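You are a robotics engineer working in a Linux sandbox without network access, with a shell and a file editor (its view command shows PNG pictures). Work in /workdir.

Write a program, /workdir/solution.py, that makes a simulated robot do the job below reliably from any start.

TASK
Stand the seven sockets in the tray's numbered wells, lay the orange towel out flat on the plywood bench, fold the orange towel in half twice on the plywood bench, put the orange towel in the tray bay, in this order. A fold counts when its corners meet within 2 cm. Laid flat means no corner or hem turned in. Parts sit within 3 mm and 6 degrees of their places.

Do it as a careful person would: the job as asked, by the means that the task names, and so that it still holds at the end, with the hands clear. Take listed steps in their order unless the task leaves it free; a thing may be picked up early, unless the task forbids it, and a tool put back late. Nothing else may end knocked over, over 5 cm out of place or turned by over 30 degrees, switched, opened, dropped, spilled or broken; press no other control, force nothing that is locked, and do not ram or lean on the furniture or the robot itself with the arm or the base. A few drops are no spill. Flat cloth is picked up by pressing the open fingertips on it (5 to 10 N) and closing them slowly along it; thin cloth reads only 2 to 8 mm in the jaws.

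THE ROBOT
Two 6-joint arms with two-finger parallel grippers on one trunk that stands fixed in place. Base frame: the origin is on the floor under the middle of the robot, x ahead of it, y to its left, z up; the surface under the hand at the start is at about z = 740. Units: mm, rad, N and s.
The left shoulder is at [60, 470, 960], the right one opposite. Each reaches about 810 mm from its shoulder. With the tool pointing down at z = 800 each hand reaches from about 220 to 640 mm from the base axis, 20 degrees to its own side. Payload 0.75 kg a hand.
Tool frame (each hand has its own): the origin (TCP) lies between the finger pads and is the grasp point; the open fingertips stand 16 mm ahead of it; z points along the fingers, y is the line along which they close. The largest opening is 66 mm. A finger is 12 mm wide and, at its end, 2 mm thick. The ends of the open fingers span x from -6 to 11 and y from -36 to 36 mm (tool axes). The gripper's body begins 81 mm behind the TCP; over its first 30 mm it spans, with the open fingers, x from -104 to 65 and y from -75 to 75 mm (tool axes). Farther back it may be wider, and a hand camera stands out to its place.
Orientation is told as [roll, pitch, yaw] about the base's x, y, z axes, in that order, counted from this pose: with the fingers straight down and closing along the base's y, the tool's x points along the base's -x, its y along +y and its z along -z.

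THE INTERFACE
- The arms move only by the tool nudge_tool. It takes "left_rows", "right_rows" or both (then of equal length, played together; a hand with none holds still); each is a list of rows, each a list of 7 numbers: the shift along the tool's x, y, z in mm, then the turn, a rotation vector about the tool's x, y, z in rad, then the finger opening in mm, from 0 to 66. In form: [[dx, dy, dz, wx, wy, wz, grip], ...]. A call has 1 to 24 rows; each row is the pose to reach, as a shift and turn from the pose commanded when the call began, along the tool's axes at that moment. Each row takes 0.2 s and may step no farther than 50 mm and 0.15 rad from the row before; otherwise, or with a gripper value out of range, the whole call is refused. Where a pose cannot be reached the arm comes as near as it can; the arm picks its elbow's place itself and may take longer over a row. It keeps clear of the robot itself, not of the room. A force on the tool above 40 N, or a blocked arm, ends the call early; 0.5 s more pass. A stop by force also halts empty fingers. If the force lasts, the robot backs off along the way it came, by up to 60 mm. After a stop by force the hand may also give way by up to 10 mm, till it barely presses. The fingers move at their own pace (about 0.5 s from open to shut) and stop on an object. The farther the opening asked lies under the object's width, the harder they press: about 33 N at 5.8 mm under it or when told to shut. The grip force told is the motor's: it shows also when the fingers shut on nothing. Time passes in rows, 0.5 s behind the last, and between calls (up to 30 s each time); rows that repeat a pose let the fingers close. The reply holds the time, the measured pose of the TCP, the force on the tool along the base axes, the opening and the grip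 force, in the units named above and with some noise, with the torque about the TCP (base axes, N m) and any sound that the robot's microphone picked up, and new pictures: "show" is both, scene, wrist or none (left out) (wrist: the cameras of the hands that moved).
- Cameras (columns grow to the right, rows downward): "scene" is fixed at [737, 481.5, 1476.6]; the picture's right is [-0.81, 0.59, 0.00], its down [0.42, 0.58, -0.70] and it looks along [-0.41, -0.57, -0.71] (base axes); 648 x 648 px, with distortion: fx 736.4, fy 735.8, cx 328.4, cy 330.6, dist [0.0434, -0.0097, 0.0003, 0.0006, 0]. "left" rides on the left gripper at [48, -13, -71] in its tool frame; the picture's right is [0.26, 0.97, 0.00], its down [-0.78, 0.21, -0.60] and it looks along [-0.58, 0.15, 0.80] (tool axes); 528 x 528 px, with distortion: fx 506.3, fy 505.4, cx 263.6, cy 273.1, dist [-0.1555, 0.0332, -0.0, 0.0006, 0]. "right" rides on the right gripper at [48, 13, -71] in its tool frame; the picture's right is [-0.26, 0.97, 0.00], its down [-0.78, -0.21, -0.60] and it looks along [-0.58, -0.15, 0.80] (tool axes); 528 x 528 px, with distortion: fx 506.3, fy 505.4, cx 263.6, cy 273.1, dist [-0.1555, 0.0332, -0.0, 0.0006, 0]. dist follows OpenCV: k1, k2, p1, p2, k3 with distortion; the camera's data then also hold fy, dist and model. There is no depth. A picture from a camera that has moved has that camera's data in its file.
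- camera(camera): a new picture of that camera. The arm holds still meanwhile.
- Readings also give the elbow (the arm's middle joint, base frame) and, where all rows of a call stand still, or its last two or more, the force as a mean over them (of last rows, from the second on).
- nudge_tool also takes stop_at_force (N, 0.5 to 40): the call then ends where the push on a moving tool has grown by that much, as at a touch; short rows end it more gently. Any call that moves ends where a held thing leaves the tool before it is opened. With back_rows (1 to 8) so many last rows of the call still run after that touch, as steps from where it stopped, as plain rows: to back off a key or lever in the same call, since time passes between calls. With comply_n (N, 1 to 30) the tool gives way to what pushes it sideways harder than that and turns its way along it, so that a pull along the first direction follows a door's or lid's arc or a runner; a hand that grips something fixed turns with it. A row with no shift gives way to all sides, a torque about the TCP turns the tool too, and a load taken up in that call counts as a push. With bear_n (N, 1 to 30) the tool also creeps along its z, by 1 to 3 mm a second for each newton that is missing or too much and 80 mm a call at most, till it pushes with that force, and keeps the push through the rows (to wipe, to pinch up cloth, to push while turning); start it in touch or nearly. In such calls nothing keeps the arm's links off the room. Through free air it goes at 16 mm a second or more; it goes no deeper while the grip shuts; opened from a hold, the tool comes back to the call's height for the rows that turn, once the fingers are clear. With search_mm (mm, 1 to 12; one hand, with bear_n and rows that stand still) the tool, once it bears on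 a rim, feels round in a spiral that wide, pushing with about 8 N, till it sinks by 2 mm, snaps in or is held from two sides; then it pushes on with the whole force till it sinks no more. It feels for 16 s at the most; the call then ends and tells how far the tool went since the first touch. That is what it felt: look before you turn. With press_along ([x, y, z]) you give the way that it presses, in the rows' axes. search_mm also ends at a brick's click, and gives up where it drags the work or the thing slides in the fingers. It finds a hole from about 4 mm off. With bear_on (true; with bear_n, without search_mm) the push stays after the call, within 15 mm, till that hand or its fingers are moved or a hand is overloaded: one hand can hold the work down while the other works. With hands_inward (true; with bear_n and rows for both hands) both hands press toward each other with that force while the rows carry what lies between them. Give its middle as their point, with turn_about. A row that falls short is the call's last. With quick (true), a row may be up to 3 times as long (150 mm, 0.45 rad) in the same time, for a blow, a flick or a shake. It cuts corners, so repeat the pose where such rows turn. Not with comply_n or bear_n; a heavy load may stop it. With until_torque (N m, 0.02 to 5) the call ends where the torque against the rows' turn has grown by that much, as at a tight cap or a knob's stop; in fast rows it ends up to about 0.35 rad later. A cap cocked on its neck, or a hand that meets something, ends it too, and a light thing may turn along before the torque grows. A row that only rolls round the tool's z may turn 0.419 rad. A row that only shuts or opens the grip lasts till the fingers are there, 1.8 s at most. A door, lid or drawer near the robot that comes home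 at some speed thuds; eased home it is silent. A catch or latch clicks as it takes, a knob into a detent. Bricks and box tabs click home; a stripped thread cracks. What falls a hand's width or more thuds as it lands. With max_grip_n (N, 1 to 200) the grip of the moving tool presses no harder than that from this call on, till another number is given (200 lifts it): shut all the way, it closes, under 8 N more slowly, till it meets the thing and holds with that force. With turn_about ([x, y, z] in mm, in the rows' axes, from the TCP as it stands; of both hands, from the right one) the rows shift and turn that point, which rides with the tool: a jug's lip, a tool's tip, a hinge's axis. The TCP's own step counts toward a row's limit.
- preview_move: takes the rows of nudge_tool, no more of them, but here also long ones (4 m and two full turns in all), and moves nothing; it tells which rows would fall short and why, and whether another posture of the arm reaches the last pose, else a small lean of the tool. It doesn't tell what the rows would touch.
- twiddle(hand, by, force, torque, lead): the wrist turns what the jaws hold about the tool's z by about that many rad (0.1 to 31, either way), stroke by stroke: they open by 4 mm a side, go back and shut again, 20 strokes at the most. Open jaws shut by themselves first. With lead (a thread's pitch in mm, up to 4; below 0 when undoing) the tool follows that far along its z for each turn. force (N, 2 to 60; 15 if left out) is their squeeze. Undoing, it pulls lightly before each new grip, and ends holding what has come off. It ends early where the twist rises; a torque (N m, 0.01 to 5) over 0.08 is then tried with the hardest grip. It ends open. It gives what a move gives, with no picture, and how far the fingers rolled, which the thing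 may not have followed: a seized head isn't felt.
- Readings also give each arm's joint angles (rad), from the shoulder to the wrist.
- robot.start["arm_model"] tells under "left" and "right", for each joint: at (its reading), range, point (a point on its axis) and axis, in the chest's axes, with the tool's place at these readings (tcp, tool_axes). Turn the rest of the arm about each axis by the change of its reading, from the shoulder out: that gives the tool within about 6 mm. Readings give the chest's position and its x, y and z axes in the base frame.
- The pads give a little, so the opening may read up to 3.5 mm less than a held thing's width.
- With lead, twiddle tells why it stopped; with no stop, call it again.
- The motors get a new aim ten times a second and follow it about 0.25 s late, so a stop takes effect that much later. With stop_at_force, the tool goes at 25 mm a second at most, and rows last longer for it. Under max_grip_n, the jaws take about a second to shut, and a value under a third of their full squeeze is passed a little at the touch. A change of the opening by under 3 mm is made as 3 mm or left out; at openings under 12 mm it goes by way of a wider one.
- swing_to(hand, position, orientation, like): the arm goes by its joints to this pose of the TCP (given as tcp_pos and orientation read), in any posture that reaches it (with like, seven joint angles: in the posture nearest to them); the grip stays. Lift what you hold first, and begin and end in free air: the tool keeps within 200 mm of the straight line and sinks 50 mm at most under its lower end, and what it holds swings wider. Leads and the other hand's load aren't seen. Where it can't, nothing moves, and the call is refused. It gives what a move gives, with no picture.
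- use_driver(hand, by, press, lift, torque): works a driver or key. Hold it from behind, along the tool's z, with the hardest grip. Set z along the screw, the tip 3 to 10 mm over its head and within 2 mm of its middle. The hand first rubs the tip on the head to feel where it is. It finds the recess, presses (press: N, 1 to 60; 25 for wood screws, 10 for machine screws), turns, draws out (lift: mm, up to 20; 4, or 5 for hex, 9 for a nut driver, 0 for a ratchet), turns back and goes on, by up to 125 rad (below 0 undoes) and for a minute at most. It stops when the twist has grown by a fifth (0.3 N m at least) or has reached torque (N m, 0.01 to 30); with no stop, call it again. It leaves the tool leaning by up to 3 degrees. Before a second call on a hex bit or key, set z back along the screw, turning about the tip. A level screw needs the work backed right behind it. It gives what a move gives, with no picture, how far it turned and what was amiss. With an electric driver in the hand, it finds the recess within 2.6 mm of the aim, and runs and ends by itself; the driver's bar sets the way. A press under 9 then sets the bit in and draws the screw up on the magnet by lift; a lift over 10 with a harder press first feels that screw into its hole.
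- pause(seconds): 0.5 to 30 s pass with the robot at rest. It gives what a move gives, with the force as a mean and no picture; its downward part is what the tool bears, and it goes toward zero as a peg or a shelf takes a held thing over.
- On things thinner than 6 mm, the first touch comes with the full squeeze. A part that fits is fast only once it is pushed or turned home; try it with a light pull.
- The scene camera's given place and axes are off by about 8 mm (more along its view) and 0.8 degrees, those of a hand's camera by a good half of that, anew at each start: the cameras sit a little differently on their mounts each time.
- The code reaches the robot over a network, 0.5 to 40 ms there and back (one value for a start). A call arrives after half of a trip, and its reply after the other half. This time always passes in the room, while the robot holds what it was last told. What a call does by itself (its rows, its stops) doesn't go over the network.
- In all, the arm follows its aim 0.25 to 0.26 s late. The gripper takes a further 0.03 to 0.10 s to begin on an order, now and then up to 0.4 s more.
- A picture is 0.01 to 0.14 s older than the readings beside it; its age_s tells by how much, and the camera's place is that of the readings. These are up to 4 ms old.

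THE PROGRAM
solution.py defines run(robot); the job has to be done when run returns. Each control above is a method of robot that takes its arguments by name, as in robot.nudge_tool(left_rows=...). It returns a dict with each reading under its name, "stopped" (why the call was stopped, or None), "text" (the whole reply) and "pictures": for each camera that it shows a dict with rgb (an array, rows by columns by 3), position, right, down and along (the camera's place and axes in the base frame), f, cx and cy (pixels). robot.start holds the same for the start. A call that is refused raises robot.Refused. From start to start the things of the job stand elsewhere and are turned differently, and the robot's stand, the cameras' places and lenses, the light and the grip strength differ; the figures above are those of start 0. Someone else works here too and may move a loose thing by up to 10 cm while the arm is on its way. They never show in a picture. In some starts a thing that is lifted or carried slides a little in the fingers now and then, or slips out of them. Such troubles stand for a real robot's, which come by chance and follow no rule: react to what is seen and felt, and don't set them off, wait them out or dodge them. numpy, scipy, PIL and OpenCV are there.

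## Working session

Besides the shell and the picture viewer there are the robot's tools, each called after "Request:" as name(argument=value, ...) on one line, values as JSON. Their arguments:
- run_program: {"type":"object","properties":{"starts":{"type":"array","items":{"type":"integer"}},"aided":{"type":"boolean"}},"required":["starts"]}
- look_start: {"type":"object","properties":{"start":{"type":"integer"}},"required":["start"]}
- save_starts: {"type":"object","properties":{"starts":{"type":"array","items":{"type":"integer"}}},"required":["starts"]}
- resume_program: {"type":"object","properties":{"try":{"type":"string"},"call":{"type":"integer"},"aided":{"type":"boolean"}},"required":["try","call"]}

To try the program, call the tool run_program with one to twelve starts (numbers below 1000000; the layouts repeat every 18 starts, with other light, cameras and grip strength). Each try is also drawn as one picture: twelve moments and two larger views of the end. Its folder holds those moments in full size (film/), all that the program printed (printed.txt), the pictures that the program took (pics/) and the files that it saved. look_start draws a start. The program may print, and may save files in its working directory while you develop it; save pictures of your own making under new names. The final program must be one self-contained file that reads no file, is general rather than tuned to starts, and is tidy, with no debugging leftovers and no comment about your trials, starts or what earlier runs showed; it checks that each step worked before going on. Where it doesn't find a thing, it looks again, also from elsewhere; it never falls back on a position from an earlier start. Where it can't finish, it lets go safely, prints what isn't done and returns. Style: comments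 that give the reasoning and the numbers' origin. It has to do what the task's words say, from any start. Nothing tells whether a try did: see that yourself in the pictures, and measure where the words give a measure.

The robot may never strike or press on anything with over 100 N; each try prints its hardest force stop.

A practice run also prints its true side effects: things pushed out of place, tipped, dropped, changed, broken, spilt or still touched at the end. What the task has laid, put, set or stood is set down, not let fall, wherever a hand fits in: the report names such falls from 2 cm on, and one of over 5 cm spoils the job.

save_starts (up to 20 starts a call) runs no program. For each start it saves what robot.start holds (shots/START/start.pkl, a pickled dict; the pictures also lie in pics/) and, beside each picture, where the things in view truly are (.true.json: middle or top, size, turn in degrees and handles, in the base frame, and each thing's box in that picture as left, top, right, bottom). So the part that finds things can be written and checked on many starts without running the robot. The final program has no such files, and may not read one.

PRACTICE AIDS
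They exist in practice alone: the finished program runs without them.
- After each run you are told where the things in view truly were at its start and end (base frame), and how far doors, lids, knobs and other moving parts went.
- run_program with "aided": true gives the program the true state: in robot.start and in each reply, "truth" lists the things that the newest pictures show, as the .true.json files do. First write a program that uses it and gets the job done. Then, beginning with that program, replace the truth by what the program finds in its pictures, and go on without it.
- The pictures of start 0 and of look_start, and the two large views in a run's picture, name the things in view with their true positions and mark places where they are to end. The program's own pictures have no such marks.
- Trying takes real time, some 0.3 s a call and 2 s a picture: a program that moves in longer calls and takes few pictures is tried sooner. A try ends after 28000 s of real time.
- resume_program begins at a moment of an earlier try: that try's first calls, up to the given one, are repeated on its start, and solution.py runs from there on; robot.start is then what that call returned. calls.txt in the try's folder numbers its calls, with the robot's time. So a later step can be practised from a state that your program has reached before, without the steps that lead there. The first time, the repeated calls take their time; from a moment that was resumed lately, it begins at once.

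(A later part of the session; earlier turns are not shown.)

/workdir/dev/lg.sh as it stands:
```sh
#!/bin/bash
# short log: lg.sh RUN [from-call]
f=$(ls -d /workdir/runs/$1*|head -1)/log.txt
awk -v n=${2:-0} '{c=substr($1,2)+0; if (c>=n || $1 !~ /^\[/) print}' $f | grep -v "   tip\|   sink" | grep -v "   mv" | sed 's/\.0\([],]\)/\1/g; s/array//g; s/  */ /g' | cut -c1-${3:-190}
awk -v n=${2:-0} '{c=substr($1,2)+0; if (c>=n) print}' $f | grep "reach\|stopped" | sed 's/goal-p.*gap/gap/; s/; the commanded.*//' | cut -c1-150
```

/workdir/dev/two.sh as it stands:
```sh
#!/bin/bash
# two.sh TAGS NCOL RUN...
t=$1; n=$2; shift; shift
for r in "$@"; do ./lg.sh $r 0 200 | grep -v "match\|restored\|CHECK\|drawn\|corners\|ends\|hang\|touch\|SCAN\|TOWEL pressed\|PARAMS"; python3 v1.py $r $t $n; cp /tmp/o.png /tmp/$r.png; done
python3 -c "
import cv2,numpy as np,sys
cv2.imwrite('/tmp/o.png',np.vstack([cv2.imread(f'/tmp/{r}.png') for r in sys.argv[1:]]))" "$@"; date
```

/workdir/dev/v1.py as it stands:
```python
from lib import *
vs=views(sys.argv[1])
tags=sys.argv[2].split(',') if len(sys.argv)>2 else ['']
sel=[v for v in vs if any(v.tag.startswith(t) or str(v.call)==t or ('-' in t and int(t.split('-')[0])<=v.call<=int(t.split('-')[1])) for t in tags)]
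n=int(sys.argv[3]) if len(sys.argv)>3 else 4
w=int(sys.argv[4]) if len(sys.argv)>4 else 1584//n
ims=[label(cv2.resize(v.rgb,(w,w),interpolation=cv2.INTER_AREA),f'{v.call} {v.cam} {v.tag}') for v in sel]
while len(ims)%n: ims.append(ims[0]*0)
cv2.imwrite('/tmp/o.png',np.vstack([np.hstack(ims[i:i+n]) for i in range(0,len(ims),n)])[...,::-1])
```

```bash
cd /workdir/dev; ./two.sh stow,fold_along 5 032 033; grep -h "ends\|TOWEL up" ../runs/03[23]*/log.txt; cat ../src/e_sockets.py
```

```text
[277 439s] pinch left miss [-0.7 0.7 -1.4] tip [283.4 51.6 740.5] lean 0.00 force [-1. 0.9 4. ] GAP 3.80
[282 453s] pinch right miss [-0.1 0.3 -0.8] tip [ 265.9 -347.5 740.9] lean 0.00 force [ 1.2 -2.6 6.9] GAP 4.20
[294 466s] TOWEL over [[28, 437, 8], [35, 432, 28], [54, 8, 19], [57, 5, 3]] open 0.50 top 769.00 tips [[62, 18, 15], [40, 428, 13]] [3.4, 3.8]
[297 478s] TOWEL fold 1 [[28, 438, 5], [23, 428, 14], [59, 5, 10], [57, 5, 3]] open 0.51 top 761.00 tips [[60, 13, 76], [33, 431, 77]] [29.6, 30]
[304 485s] TOWEL patted [[28, 438, 4], [22, 428, 12], [57, 4, 9], [55, 3, 3]] open 0.52 top 761.00 tips [[62, 13, 48], [37, 429, 57]] [13.7, 14.1]
[313 501s] SIZES [436.3 138.6 436. 145.9] [439.9 152. ] 65060.95
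[319 513s] pressed [ 338.8 -354.1 745.9] outer z 1.94 [2.8 0.4 1.1]
[320 522s] pinch right miss [ 0.3 0.1 -0.2] tip [ 341. -340.5 745.3] lean 0.19 force [-2.2 -3.5 12.2] GAP 7.20
[322 524s] TOWEL up [[46, 311, 165], [38, 294, 161], [57, 10, 9], [55, 9, 3]] open 0.40 top 912.00 tips [[76, -322, 270], [91, 334, 154]] [65.7, 4.6]
[329 535s] TOWEL over [[65, 13, 41], [59, 1, 23], [59, 1, 9], [57, 0, 3]] open 0.26 top 797.00 tips [[75, -320, 271], [114, 27, 21]] [65.7, 4.6]
[332 538s] TOWEL fold 2 [[53, 13, 20], [53, 3, 15], [56, 6, 9], [54, 5, 3]] open 0.27 top 783.00 tips [[75, -320, 271], [110, 31, 66]] [65.7, 30]
[334 541s] SIZES [221.6 151.3 210.8 147.8] [228.9 159.8] 34753.25
[334 541s] Traceback (most recent call last):
 File "solution.py", line 1762, in run
 try: experiment(Spy(robot))
 ~~~~~~~~~~^^^^^^^^^^^^
 File "solution.py", line 1836, in experiment
 if not c.stow(s): return dbg('missed')
 ~~~~~~^^^
 File "solution.py", line 1679, in stow
 return self.give_up_hold()
 ~~~~~~~~~~~~~~~~~^^
 File "solution.py", line 1457, in give_up_hold
 self.release(*[arm for arm in self.arms if arm.grip < OPEN])
 ~~~~~~~~~~~~^^^^^^^^^^^^^^^^^^^^^^^^^^^^^^^^^^^^^^^^^^^^^^^^
 File "solution.py", line 1447, in release
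 self.play({arm: [arm.goal] * 4 for arm in arms}, {arm: np.linspace(8, opening, 4) for arm in arms})
 ~~~~~~~~~^^^^^^^^^^^^^^^^^^^^^^^^^^^^^^^^^^^^^^^^^^^^^^^^^^^^^^^^^^^^^^^^^^^^^^^^^^^^^^^^^^^^^^^^^^
 File "solution.py", line 448, in play
 count = max(len(path) for path in paths.values())
ValueError: max() iterable argument is empty

[334 541s] real time 247.06
[277 440s] pinch left miss [-0.2 -0.5 0.1] tip [274.9 45. 740.6] lean 0.00 force [-3. -0.4 7.2] GAP 4.60
[282 455s] pinch right miss [-1.1 -0.2 -1. ] tip [ 263.7 -345.5 740.8] lean 0.00 force [-0.3 -1.1 4. ] GAP 3.80
[294 467s] TOWEL over [[21, 439, 8], [40, 446, 26], [64, 24, 31], [94, 41, 3]] open 0.51 top 782.00 tips [[68, 31, 22], [43, 445, 11]] [4.2, 3.4]
[297 476s] TOWEL fold 1 [[21, 440, 7], [26, 442, 11], [62, 21, 28], [94, 41, 3]] open 0.51 top 769.00 tips [[69, 25, 74], [38, 449, 78]] [29.6, 30]
[304 482s] TOWEL patted [[20, 439, 6], [25, 443, 10], [58, 19, 17], [93, 39, 3]] open 0.51 top 761.00 tips [[75, 38, 44], [42, 431, 57]] [13.7, 14.1]
[313 498s] SIZES [423.5 144. 438.5 148.3] [443.8 153. ] 64921.85
[319 509s] pressed [ 334. -359.3 745.7] outer z 1.80 [2.2 1.2 1.1]
[320 514s] pinch right miss [-0.2 0.6 -0.1] tip [ 336. -345.2 745.4] lean 0.19 force [-1.4 -3. 12.6] GAP 7.20
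[322 516s] TOWEL up [[31, 354, 149], [38, 358, 162], [58, 26, 18], [92, 41, 3]] open 0.40 top 911.00 tips [[82, -327, 271], [87, 334, 153]] [65.7, 7.2]
[329 527s] TOWEL over [[72, 42, 48], [68, 35, 48], [61, 22, 16], [93, 39, 1]] open 0.24 top 799.00 tips [[81, -325, 272], [117, 40, 19]] [65.7, 7.2]
[332 530s] TOWEL fold 2 [[59, 31, 37], [64, 3, 15], [58, 25, 14], [91, 43, 2]] open 0.26 top 788.00 tips [[81, -325, 272], [113, 41, 69]] [65.7, 30]
[334 533s] SIZES [223.2 152.8 224. 138.5] [229. 159.] 34032.58
[334 533s] Traceback (most recent call last):
 File "solution.py", line 1762, in run
 try: experiment(Spy(robot))
 ~~~~~~~~~~^^^^^^^^^^^^
 File "solution.py", line 1836, in experiment
 if not c.stow(s): return dbg('missed')
 ~~~~~~^^^
 File "solution.py", line 1679, in stow
 return self.give_up_hold()
 ~~~~~~~~~~~~~~~~~^^
 File "solution.py", line 1457, in give_up_hold
 self.release(*[arm for arm in self.arms if arm.grip < OPEN])
 ~~~~~~~~~~~~^^^^^^^^^^^^^^^^^^^^^^^^^^^^^^^^^^^^^^^^^^^^^^^^
 File "solution.py", line 1447, in release
 self.play({arm: [arm.goal] * 4 for arm in arms}, {arm: np.linspace(8, opening, 4) for arm in arms})
 ~~~~~~~~~^^^^^^^^^^^^^^^^^^^^^^^^^^^^^^^^^^^^^^^^^^^^^^^^^^^^^^^^^^^^^^^^^^^^^^^^^^^^^^^^^^^^^^^^^^
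 File "solution.py", line 448, in play
 count = max(len(path) for path in paths.values())
ValueError: max() iterable argument is empty

[334 533s] real time 253.75
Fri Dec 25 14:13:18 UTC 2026
[322 524s] TOWEL up [[46, 311, 165], [38, 294, 161], [57, 10, 9], [55, 9, 3]] open 0.40 top 912.00 tips [[76, -322, 270], [91, 334, 154]] [65.7, 4.6]
[325 530s] ends [[52, 12, 8], [29, 440, 0], [168, 448, 0], [199, 16, 8]]
[322 516s] TOWEL up [[31, 354, 149], [38, 358, 162], [58, 26, 18], [92, 41, 3]] open 0.40 top 911.00 tips [[82, -327, 271], [87, 334, 153]] [65.7, 7.2]
[325 521s] ends [[56, 21, 8], [23, 442, 0], [166, 458, 0], [202, 25, 8]]
# ======================================================================================
# Sockets
# ======================================================================================

# Outer diameter and height of each size, measured in pictures; a well is 1.8 mm wider.
DIAMETER = dict(zip(SIZES, (16.2, 18.8, 21.7, 24.7, 27.5, 31.1, 34.5)))
HEIGHT = dict(zip(SIZES, (37.0, 38.0, 39.0, 40.0, 42.0, 43.0, 45.0)))
CHAMFER, WELL_DEPTH = 1.0, 14.2
# Fingertips over the socket's foot. A deep grasp keeps the socket from pivoting on the pads,
# and still brings it to within 4 mm of the well's floor.
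GRASP_HEIGHT = 12.0
TRAVEL = BENCH + 70.0       # clears seated sockets (53 mm over the bench) and the heap of cloth
SURE = 0.52                 # edge agreement: sockets reach 0.6 to 0.8, clutter 0.4


class Socket:
    """A socket's size and pose: the middle of its foot, and axes whose z points to its mouth."""

    def __init__(self, size, foot, axes=np.eye(3), score=0.0):
        self.size, self.foot, self.axes, self.score = size, np.array(foot, float), axes, score
        self.radius, self.height = DIAMETER[size] / 2, HEIGHT[size]

    @property
    def top(self):
        return self.foot + self.height * self.axes[:, 2]

    @property
    def tilt(self):
        return float(np.arccos(np.clip(self.axes[2, 2], -1, 1)))

    def body(self):
        """Points round the foot and the mouth."""
        ring = self.radius * np.array([heading(angle) for angle in np.arange(12) * np.pi / 6]) @ self.axes.T
        return np.vstack([self.foot + ring, self.top + ring])

    def distance(self, points):
        """How far points lie outside the socket."""
        local = (points - self.foot) @ self.axes
        return np.maximum(np.linalg.norm(local[..., :2], axis=-1) - self.radius,
                          np.abs(local[..., 2] - self.height / 2) - self.height / 2)

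    def grasp(self, yaw, lean):
        """The tool's pose, with yaw and lean in the socket's own axes, that centres it on the pads."""
        axes = tool_axes(yaw, lean)
        ahead = np.clip(11 * np.tan(lean), 5.5 - self.radius, self.radius - 5.5) - 1.5
        tip = (GRASP_HEIGHT + 7 * np.sin(abs(lean))) * UP + ahead * heading(yaw)
        return self.foot + self.axes @ (tip - TIP * axes[:, 2]), self.axes @ axes

    def carried(self, old, new):
        """This socket after the hand that holds it has gone from one pose to another."""
        spin = new[1] @ old[1].T
        return Socket(self.size, new[0] + spin @ (self.foot - old[0]), spin @ self.axes, self.score)

    def outline(self, eye):
        """The edges that show from eye, about the middle of the mouth: points and directions."""
        r, h, c = self.radius, self.height, CHAMFER
        sight = self.axes.T @ (eye - self.top)
        angle = np.arange(36) * np.pi / 18
        out, along = np.c_[np.cos(angle), np.sin(angle), 0 * angle], np.c_[-np.sin(angle), np.cos(angle), 0 * angle]
        near = out @ sight > r
        edges = [(r * out - c * UP, along, (out + UP) @ sight > r), (r * out - h * UP, along, near | (sight[2] < -h))]
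        if sight[2] > 0:
            flat = np.pi / 3 * (np.arange(36) // 6)
            side = np.c_[-np.sin(flat), np.cos(flat), 0 * flat]
            slide = (np.arange(36) % 6 - 2.5)[:, None] / 6
            edges += [((r - c) * out, along, ...),
                      (self.size / 2 * (np.cross(side, UP) + slide * side), side, ...)]
        if norm(sight[:2]) > 1.5 * r:
            for graze in np.array([-1, 1]) * np.arccos(r / norm(sight[:2])):
                line = r * heading(bearing(sight) + graze) - np.linspace(0.15, 0.95, 9)[:, None] * h * UP
                edges.append((line, np.tile(UP, (9, 1)), ...))
        return tuple(np.vstack([edge[k][edge[2]] for edge in edges]) @ self.axes.T for k in (0, 1))

    def fitted(self, view, shifts, turns=(), blurs=(0.8, 0.55, 0.4, 0.28, 0.25, 0.25), count=300):
        """The pose nearby whose edges run best along those in the picture.

        shifts and turns list the ways in which the pose is unsure, each as long as the doubt.
        Polished steel mirrors its surroundings, so only the edges' direction counts, not their
        sign. The search draws poses at random and closes in on the best (cross-entropy method),
        in a picture blurred by fewer millimetres in each round.
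        """
        random = np.random.default_rng(0)
        ways = np.array([[*shift, 0, 0, 0] for shift in shifts] + [[0, 0, 0, *spin] for spin in turns])
        mean, spread, socket = np.zeros(len(ways) + 1), np.diag([1.0] * len(ways) + [0.6]), self
        for blur in blurs:
            points, along = socket.outline(view.pos)
            draws = random.normal(size=(count, len(mean))) @ spread.T
            draws[0] = 0
            steps = draws[:, :-1] @ ways + np.outer(draws[:, -1], np.r_[0, 0, 0, socket.axes[:, 2]])
            spins = Rotation.from_rotvec(steps[:, 3:]).as_matrix()
            # Only the hexagon shows a turn about the axis; the silhouette must not turn with it.
            tilts = Rotation.from_rotvec(draws[:, :-1] @ ways[:, 3:]).as_matrix()
            inner = (np.linalg.norm(points, axis=1) < self.radius - CHAMFER - 0.01)[None, :, None]
            moved, ahead = (np.where(inner, p @ spins.swapaxes(1, 2), p @ tilts.swapaxes(1, 2))
                            + socket.top + steps[:, None, :3] for p in (points, points + 0.3 * along))
            pixels = blur * view.focal[0] / norm(self.top - view.pos)
            scores = view.agreement(moved, ahead, 2 ** (np.clip(round(2 * np.log2(pixels)), -1, 6) / 2))
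            order = np.argsort(0.002 * ((mean + draws)[:, :-1] ** 2).sum(1) - scores)[:count // 10]
            weights = np.linspace(1, 0.1, len(order)) ** 2
            best = np.average(draws[order], 0, weights)
            spread = np.linalg.cholesky(1.2 * np.cov(draws[order].T, aweights=weights) + 0.04 * spread @ spread.T)
            mean, step = mean + best, np.average(steps[order], 0, weights)
            axes = turn(step[3:]) @ socket.axes
            socket = Socket(self.size, socket.top + step[:3] - self.height * axes[:, 2], axes, scores[order[0]])
        return socket


def spot_standing(view, tray, near, reach):
    """The upright sockets that a picture shows on the bench round a point.

    Rings of each size are tried all over the picture, rectified at the height of the mouths;
    the best places are then fitted with the whole outline of the sizes that come into question.
    """
    grid, level = Grid(near[:2] - reach, near[:2] + reach, 0.8), BENCH + HEIGHT[17]
    flat = view.rectified(grid, level)
    edges = flat.edges(1.2) * flat.free
    offset = (np.indices((53, 53)).T - 26) @ [1, 1j] * grid.step
    scores = []
    for size in SIZES:
        rings = sum(np.exp(-((np.abs(offset) - radius) / 0.9) ** 2) for radius in (DIAMETER[size] / 2 - 0.3, 0.53 * size))
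        kernel = rings * np.exp(2j * np.angle(offset)) / rings.sum()
        scores.append(sum(cv2.filter2D(part(edges).astype(np.float32), -1, part(kernel)) for part in (np.real, np.imag)))
    found = []
    for index in peaks(np.max(scores, 0) * (tray.distance(grid.points(level)) > 4), 10, 0.25)[:10]:
        pixel, likely = view.project(at(grid.place(index), level)), np.argmax([score[index] for score in scores])
        guesses = [Socket(size, at(view.hit(pixel, BENCH + HEIGHT[size]), BENCH)) for size in SIZES[max(likely - 1, 0):likely + 3]]
        best = max((guess.fitted(view, np.diag([1, 1, 0.5]), count=200) for guess in guesses), key=lambda fit: fit.score)
        if best.score > SURE:
            found.append(best)
    return found


class SocketWork(Cell):
    """Finds the sockets and stands each in its well."""

    def __init__(self, robot):
        super().__init__(robot)
        self.loose = []         # sockets known to be outside their wells
        self.seated = set()     # sizes seen standing in their wells
        self.cloth = []         # points of the bench seen covered by the towel

    def in_well(self, size):
        return Socket(size, self.tray.well(size) - WELL_DEPTH * UP)

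    def obstacles(self, without=None):
        return [s for s in self.loose if s is not without] + [self.in_well(size) for size in self.seated]

    # ---- finding ----

    def remember(self, sockets):
        """Note sightings; of two at one place the surer stands."""
        for socket in sockets:
            same = [s for s in self.loose if norm(s.foot + s.top - socket.foot - socket.top) < 30]
            if all(socket.score > s.score for s in same):
                self.loose = [s for s in self.loose if s not in same] + [socket]

    def survey(self, first=None):
        """Look down on the bench, place after place, until all loose sockets are found."""
        strip = [self.tray.place(-170, y, 30) for y in (130, -30, -190, -350)]
        wider = [self.tray.place(x, y, 30) for x, y in ((-190, 270), (-200, 50), (-200, -110), (-60, -260), (-150, -480),
                                                        (30, 0), (-30, 230), (80, -260), (60, -450))]
        self.loose, self.cloth = [], []
        for target in ([] if first is None else [at(first, BENCH + 30)]) + strip + wider:
            arm = self.look_down(target, 330)
            if arm:
                view = self.look(arm)
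                self.remember(spot_standing(view, self.tray, target, 190))
                places = Grid(target - 190, target + 190, 6).points(BENCH + 10)
                orange, seen = view.resample(places, view.orange(self.tray))
                self.cloth += list(places[seen & (orange > 0.5)])
                dbg("survey", target, [(s.size, s.foot[:2].round(1), round(s.score, 2)) for s in self.loose])  #DBG
            if len(self.loose) + len(self.seated) >= len(SIZES):
                return

    def close_look(self, arm, socket):
        """The socket as seen from just behind the grasp, or None if it is no longer there."""
        view = self.look(arm)
        seen = spot_standing(view, self.tray, socket.foot, 45)
        seen = [s for s in seen if norm(s.foot - socket.foot) < 12]
        return max(seen, key=lambda s: s.score, default=None)

    # ---- planning ----

    def best_grasp(self, arm, socket, lean, spare, others):
        """Cost, yaw and pose of the roomiest grasp with this lean."""
        best = (np.inf, None, None)
        for yaw in np.arange(48) * np.pi / 24:
            pos, axes = socket.grasp(yaw, lean)
            if axes[2, 2] < -0.6 and arm.reaches(pos, axes) and arm.reaches(pos + 70 * UP, axes, 10):
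                cost = 0.5 * abs(arm.angles(pos, axes)[5])
                if cost < best[0]:
                    room = self.clearance((pos, axes), 2 * socket.radius + spare, others, self.cloth)
                    cost += 0.12 * max(8 - room, 0) ** 2
                    best = min(best, (cost, yaw, (pos, axes)), key=lambda option: option[0])
        return best

    def plan(self, socket, goal):
        """The cheapest way to make socket into goal: cost, arm, and the tool's pose at both."""
        others, best = self.obstacles(socket), (np.inf, None, None, None)
        for lean in np.arange(0, 0.61, 0.1):
            for arm in self.arms:
                if 8 * lean ** 2 < best[0]:
                    start, end = (self.best_grasp(arm, s, lean, spare, others) for s, spare in ((socket, 14), (goal, 10)))
                    best = min(best, (start[0] + end[0] + 8 * lean ** 2, arm, start[2], end[2]), key=lambda option: option[0])
        return best

    def stopover(self, socket):
        """A free place on the bench from which the socket can go on to its well."""
        places = [self.tray.place(x, y - self.tray.pos[1], 0) for x in (-205, -180) for y in range(-150, 151, 25)]
        for foot in sorted(places, key=lambda place: abs(place[1])):
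            goal = Socket(socket.size, foot)
            if all(s.distance(foot + 10 * UP) > goal.radius + 18 for s in self.obstacles(socket)):
                if self.plan(socket, goal)[0] + self.plan(goal, self.in_well(socket.size))[0] < 10:
                    return goal
        return None

    # ---- handling ----

    def pick(self, arm, socket, pose):
        """Grasp the socket; True if the fingers' gap fits its size (the pads give by 3.5 mm)."""
        miss = self.creep(arm, pose, pose[1][:, 2], (42, 22, 8, 0), grip=2 * socket.radius + 14)
        for _ in range(2):
            if norm(miss) > 2.5:
                miss = self.creep(arm, pose, UP, (0,))
        dbg("pick miss", miss)  #DBG
        if norm(miss) < 5:
            self.set_grip(arm, 0, rows=2)
            if -4.0 < arm.gap - 2 * socket.radius < 0.5:
                return True
        self.let_go(arm, 2 * socket.radius + 14)
        return False

    def let_go(self, arm, opening):
        """Open the fingers and draw them back along their length."""
        self.set_grip(arm, opening, rows=2)
        pos, axes = arm.goal
        self.move(arm, (pos + axes[:, 2] * 70 / axes[2, 2], axes), step=18)

    def look_in_hand(self, arm, expected):
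        """Measure how the socket sits in the fingers. Returns it, or None, and the picture."""
        view, (x, y, z) = self.look(arm), arm.pose[1].T
        bare = view.placed(view.pos, view.axes)
        bare.free = np.ones_like(view.free)
        held = expected.fitted(bare, [2 * x, 1.5 * y, 2 * z], [0.03 * x, 0.06 * y])
        if held.score < 0.6:        # it has slid or pivoted on the pads
            guesses = [Socket(held.size, arm.tip + turn(pivot * y) @ (expected.foot - arm.tip) + slide * z, turn(pivot * y) @ expected.axes)
                       for slide in (-4, 0, 5, 10, 15) for pivot in (-0.4, -0.2, 0, 0.2, 0.4)]
            held = max((guess.fitted(bare, [3 * x, 1.5 * y, 3 * z], [0.03 * x, 0.1 * y], (1.2, 0.8, 0.55, 0.4, 0.28), 200)
                        for guess in guesses), key=lambda fit: fit.score)
        held = held.fitted(bare, [0.5 * x, 0.4 * y, 0.5 * z], [0.012 * x, 0.02 * y], (0.28, 0.25, 0.2, 0.2))
        dbg("in hand", held.score, "foot", arm.pose[1].T @ (held.foot - arm.tip), "change", arm.pose[1].T @ (held.foot - expected.foot), np.degrees(held.tilt))  #DBG
        return held if held.score > SURE else None, view

    def follow_tray(self, view, hidden):
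        """Correct the tray's place by a close picture; False if it is not about where it was."""
        for socket in hidden:
            view.hide(socket.body(), 4)
        fitted, _, agree = fit_to_tray(view, self.tray, (14, 9, 6, 4, 3), [0.002, 0.002, 0.012, 3, 3, 0.5])
        if agree < 14:
            return False
        back = view.axes.T @ fitted.axes
        pivot = self.tray.well(hidden[0].size)
        moved = Tray(0, 0, self.tray.yaw + turn_vector(back)[2])
        moved.pos[:2] = (view.pos + back @ (pivot - fitted.pos) - moved.axes @ self.tray.local(pivot))[:2]
        dbg("tray", agree, moved.well(hidden[0].size) - pivot, np.degrees(moved.yaw - self.tray.yaw))  #DBG
        self.tray = moved
        return True

    def sink(self, arm, held, axes):
        """Feel the held socket into its well with the tool turned to axes; True once it is in.

        Every move leaves the wrist about a millimetre off, which is all the play there is. So
        the foot is kept pressed on the rim by some 3 N (the arm yields 1 mm to a newton) and
        steered by the readings, in a widening spiral, until it sinks. Harder, it would pivot
        between the pads or drag the tray.
        """
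        well, (pos, now) = self.tray.well(held.size), arm.pose
        hold = now.T @ (held.foot - pos)
        enough = min(WELL_DEPTH, (axes @ (TIP * UP - hold))[2] - 5.5 * abs(axes[2, 0])) - 3
        self.creep(arm, (well + 2 * UP - axes @ hold, axes), -UP, (32, 18, 8, 3, 0))
        lag, push, last = (arm.goal[0] - arm.pose[0])[2], 3.0, -np.inf
        for step in range(18):
            pos, now = arm.pose
            miss = well - pos - now @ hold
            dbg("   sink", step, miss)  #DBG
            if miss[2] > enough:
                return True
            if miss[2] > 2:     # inside: the wall steers, and only its friction has to be overcome
                push, steer = push + 1.5 if miss[2] < last + 1 else 3.5, 0.3 * miss
            else:
                push, steer = 3.0, 0.8 * (miss + 0.16 * max(step - 5, 0) * heading(2.0 * step))
            if push > 9:
                break
            last = miss[2]
            self.play({arm: [(at(arm.goal[0] + steer, pos[2] + lag - push), arm.goal[1])]})
        return False

    def seat(self, arm, held, pose):
        """Bring the held socket over its well and stand it there. False if it is lost or will not go in."""
        axes = pose[1]
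        for _ in range(5):
            hold = arm.pose[1].T @ (held.foot - arm.pose[0])
            # Looking from behind the grasp shows the well's rim beside the socket's foot.
            over = self.tray.well(held.size) - axes @ hold + axes[:, 2] * (TRAVEL - 3 - BENCH - TRAY_ROW_TOP) / axes[2, 2]
            before = arm.pose
            self.move(arm, (at(arm.goal[0], max(arm.goal[0][2], over[2] + 8)), arm.goal[1]), (over + 8 * UP, axes), (over, axes), step=30)
            if arm.gap < held.radius:
                return False
            held, view = self.look_in_hand(arm, held.carried(before, arm.pose))
            if held is None:
                return False
            self.follow_tray(view, [held] + self.obstacles())
            before = arm.pose
            axes = turn(np.cross(held.axes[:, 2], UP)) @ before[1]
            if self.sink(arm, held, axes):
                self.let_go(arm, 2 * held.radius + 10)
                return True
            held = held.carried(before, arm.pose)
        return False

    def set_down(self, arm, held, goal, pose):
        """Put the held socket on the bench."""
        before = arm.pose
        over = pose[0] + (TRAVEL - BENCH) * UP
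        self.move(arm, (at(arm.goal[0], over[2]), arm.goal[1]), (over, pose[1]), step=30)
        if arm.gap > held.radius:
            held = self.look_in_hand(arm, held.carried(before, arm.pose))[0] or held.carried(before, arm.pose)
            axes = turn(np.cross(held.axes[:, 2], goal.axes[:, 2])) @ arm.pose[1]
            self.creep(arm, (goal.foot - axes @ arm.pose[1].T @ (held.foot - arm.pose[0]), axes), -UP, (30, 12, 3, -2))
            self.let_go(arm, 2 * held.radius + 14)
            self.loose.append(goal)

    def check_well(self, arm, size):
        """True if the hand's camera shows the socket standing on the floor of its well."""
        self.set_grip(arm, OPEN)
        view, wanted = self.look(arm), self.in_well(size)
        seen = wanted.fitted(view, np.diag([1.5, 1.5, 2]), 0.03 * np.eye(3)[:2])
        dbg("check", size, seen.score, seen.top - wanted.top, np.degrees(seen.tilt))  #DBG
        return seen.score > 0.45 and norm(seen.top - wanted.top) < 3

    def transfer(self, socket):
        """Take one socket a step nearer to its well. False if things are not as believed."""
        for _ in range(3):
            goal = self.in_well(socket.size)
            cost, arm, start, end = self.plan(socket, goal)
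            if cost > 6:
                goal = self.stopover(socket) or goal
                cost, arm, start, end = self.plan(socket, goal)
            dbg("TRANSFER", socket.size, socket.foot, "to", goal.foot, cost, arm and arm.name)  #DBG
            if arm is None:
                return False
            self.park(self.other(arm))
            self.travel(arm, (start[0] + start[1][:, 2] * 62 / start[1][2, 2], start[1]), grip=OPEN)
            seen = self.close_look(arm, socket)
            dbg("close", seen and (seen.size, seen.foot - socket.foot, seen.score))  #DBG
            if seen is None:
                return False
            self.loose.remove(socket)
            if seen.size == socket.size and norm(seen.foot - socket.foot) < 4:
                break
            self.loose.append(seen)
            socket = seen
        else:
            return False
        if not self.pick(arm, seen, (start[0] + at(seen.foot - socket.foot, 0), start[1])):
            return False
        if self.tray.distance(goal.foot) > 0:
            self.set_down(arm, seen, goal, end)
            return goal in self.loose
        if self.seat(arm, seen, end) and self.check_well(arm, seen.size):
            self.seated.add(seen.size)
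            return True
        return False

    def stand_sockets(self):
        self.survey()
        for _ in range(4 * len(SIZES)):
            if len(self.seated) == len(SIZES):
                return
            if not self.loose:
                break
            # The roomiest first: each one gone makes room for the rest.
            socket = min(self.loose, key=lambda s: self.plan(s, self.in_well(s.size))[0])
            if not self.transfer(socket):
                self.survey(socket.foot)
        raise Stuck(f"sockets not in their wells: {sorted(set(SIZES) - self.seated)}")
```

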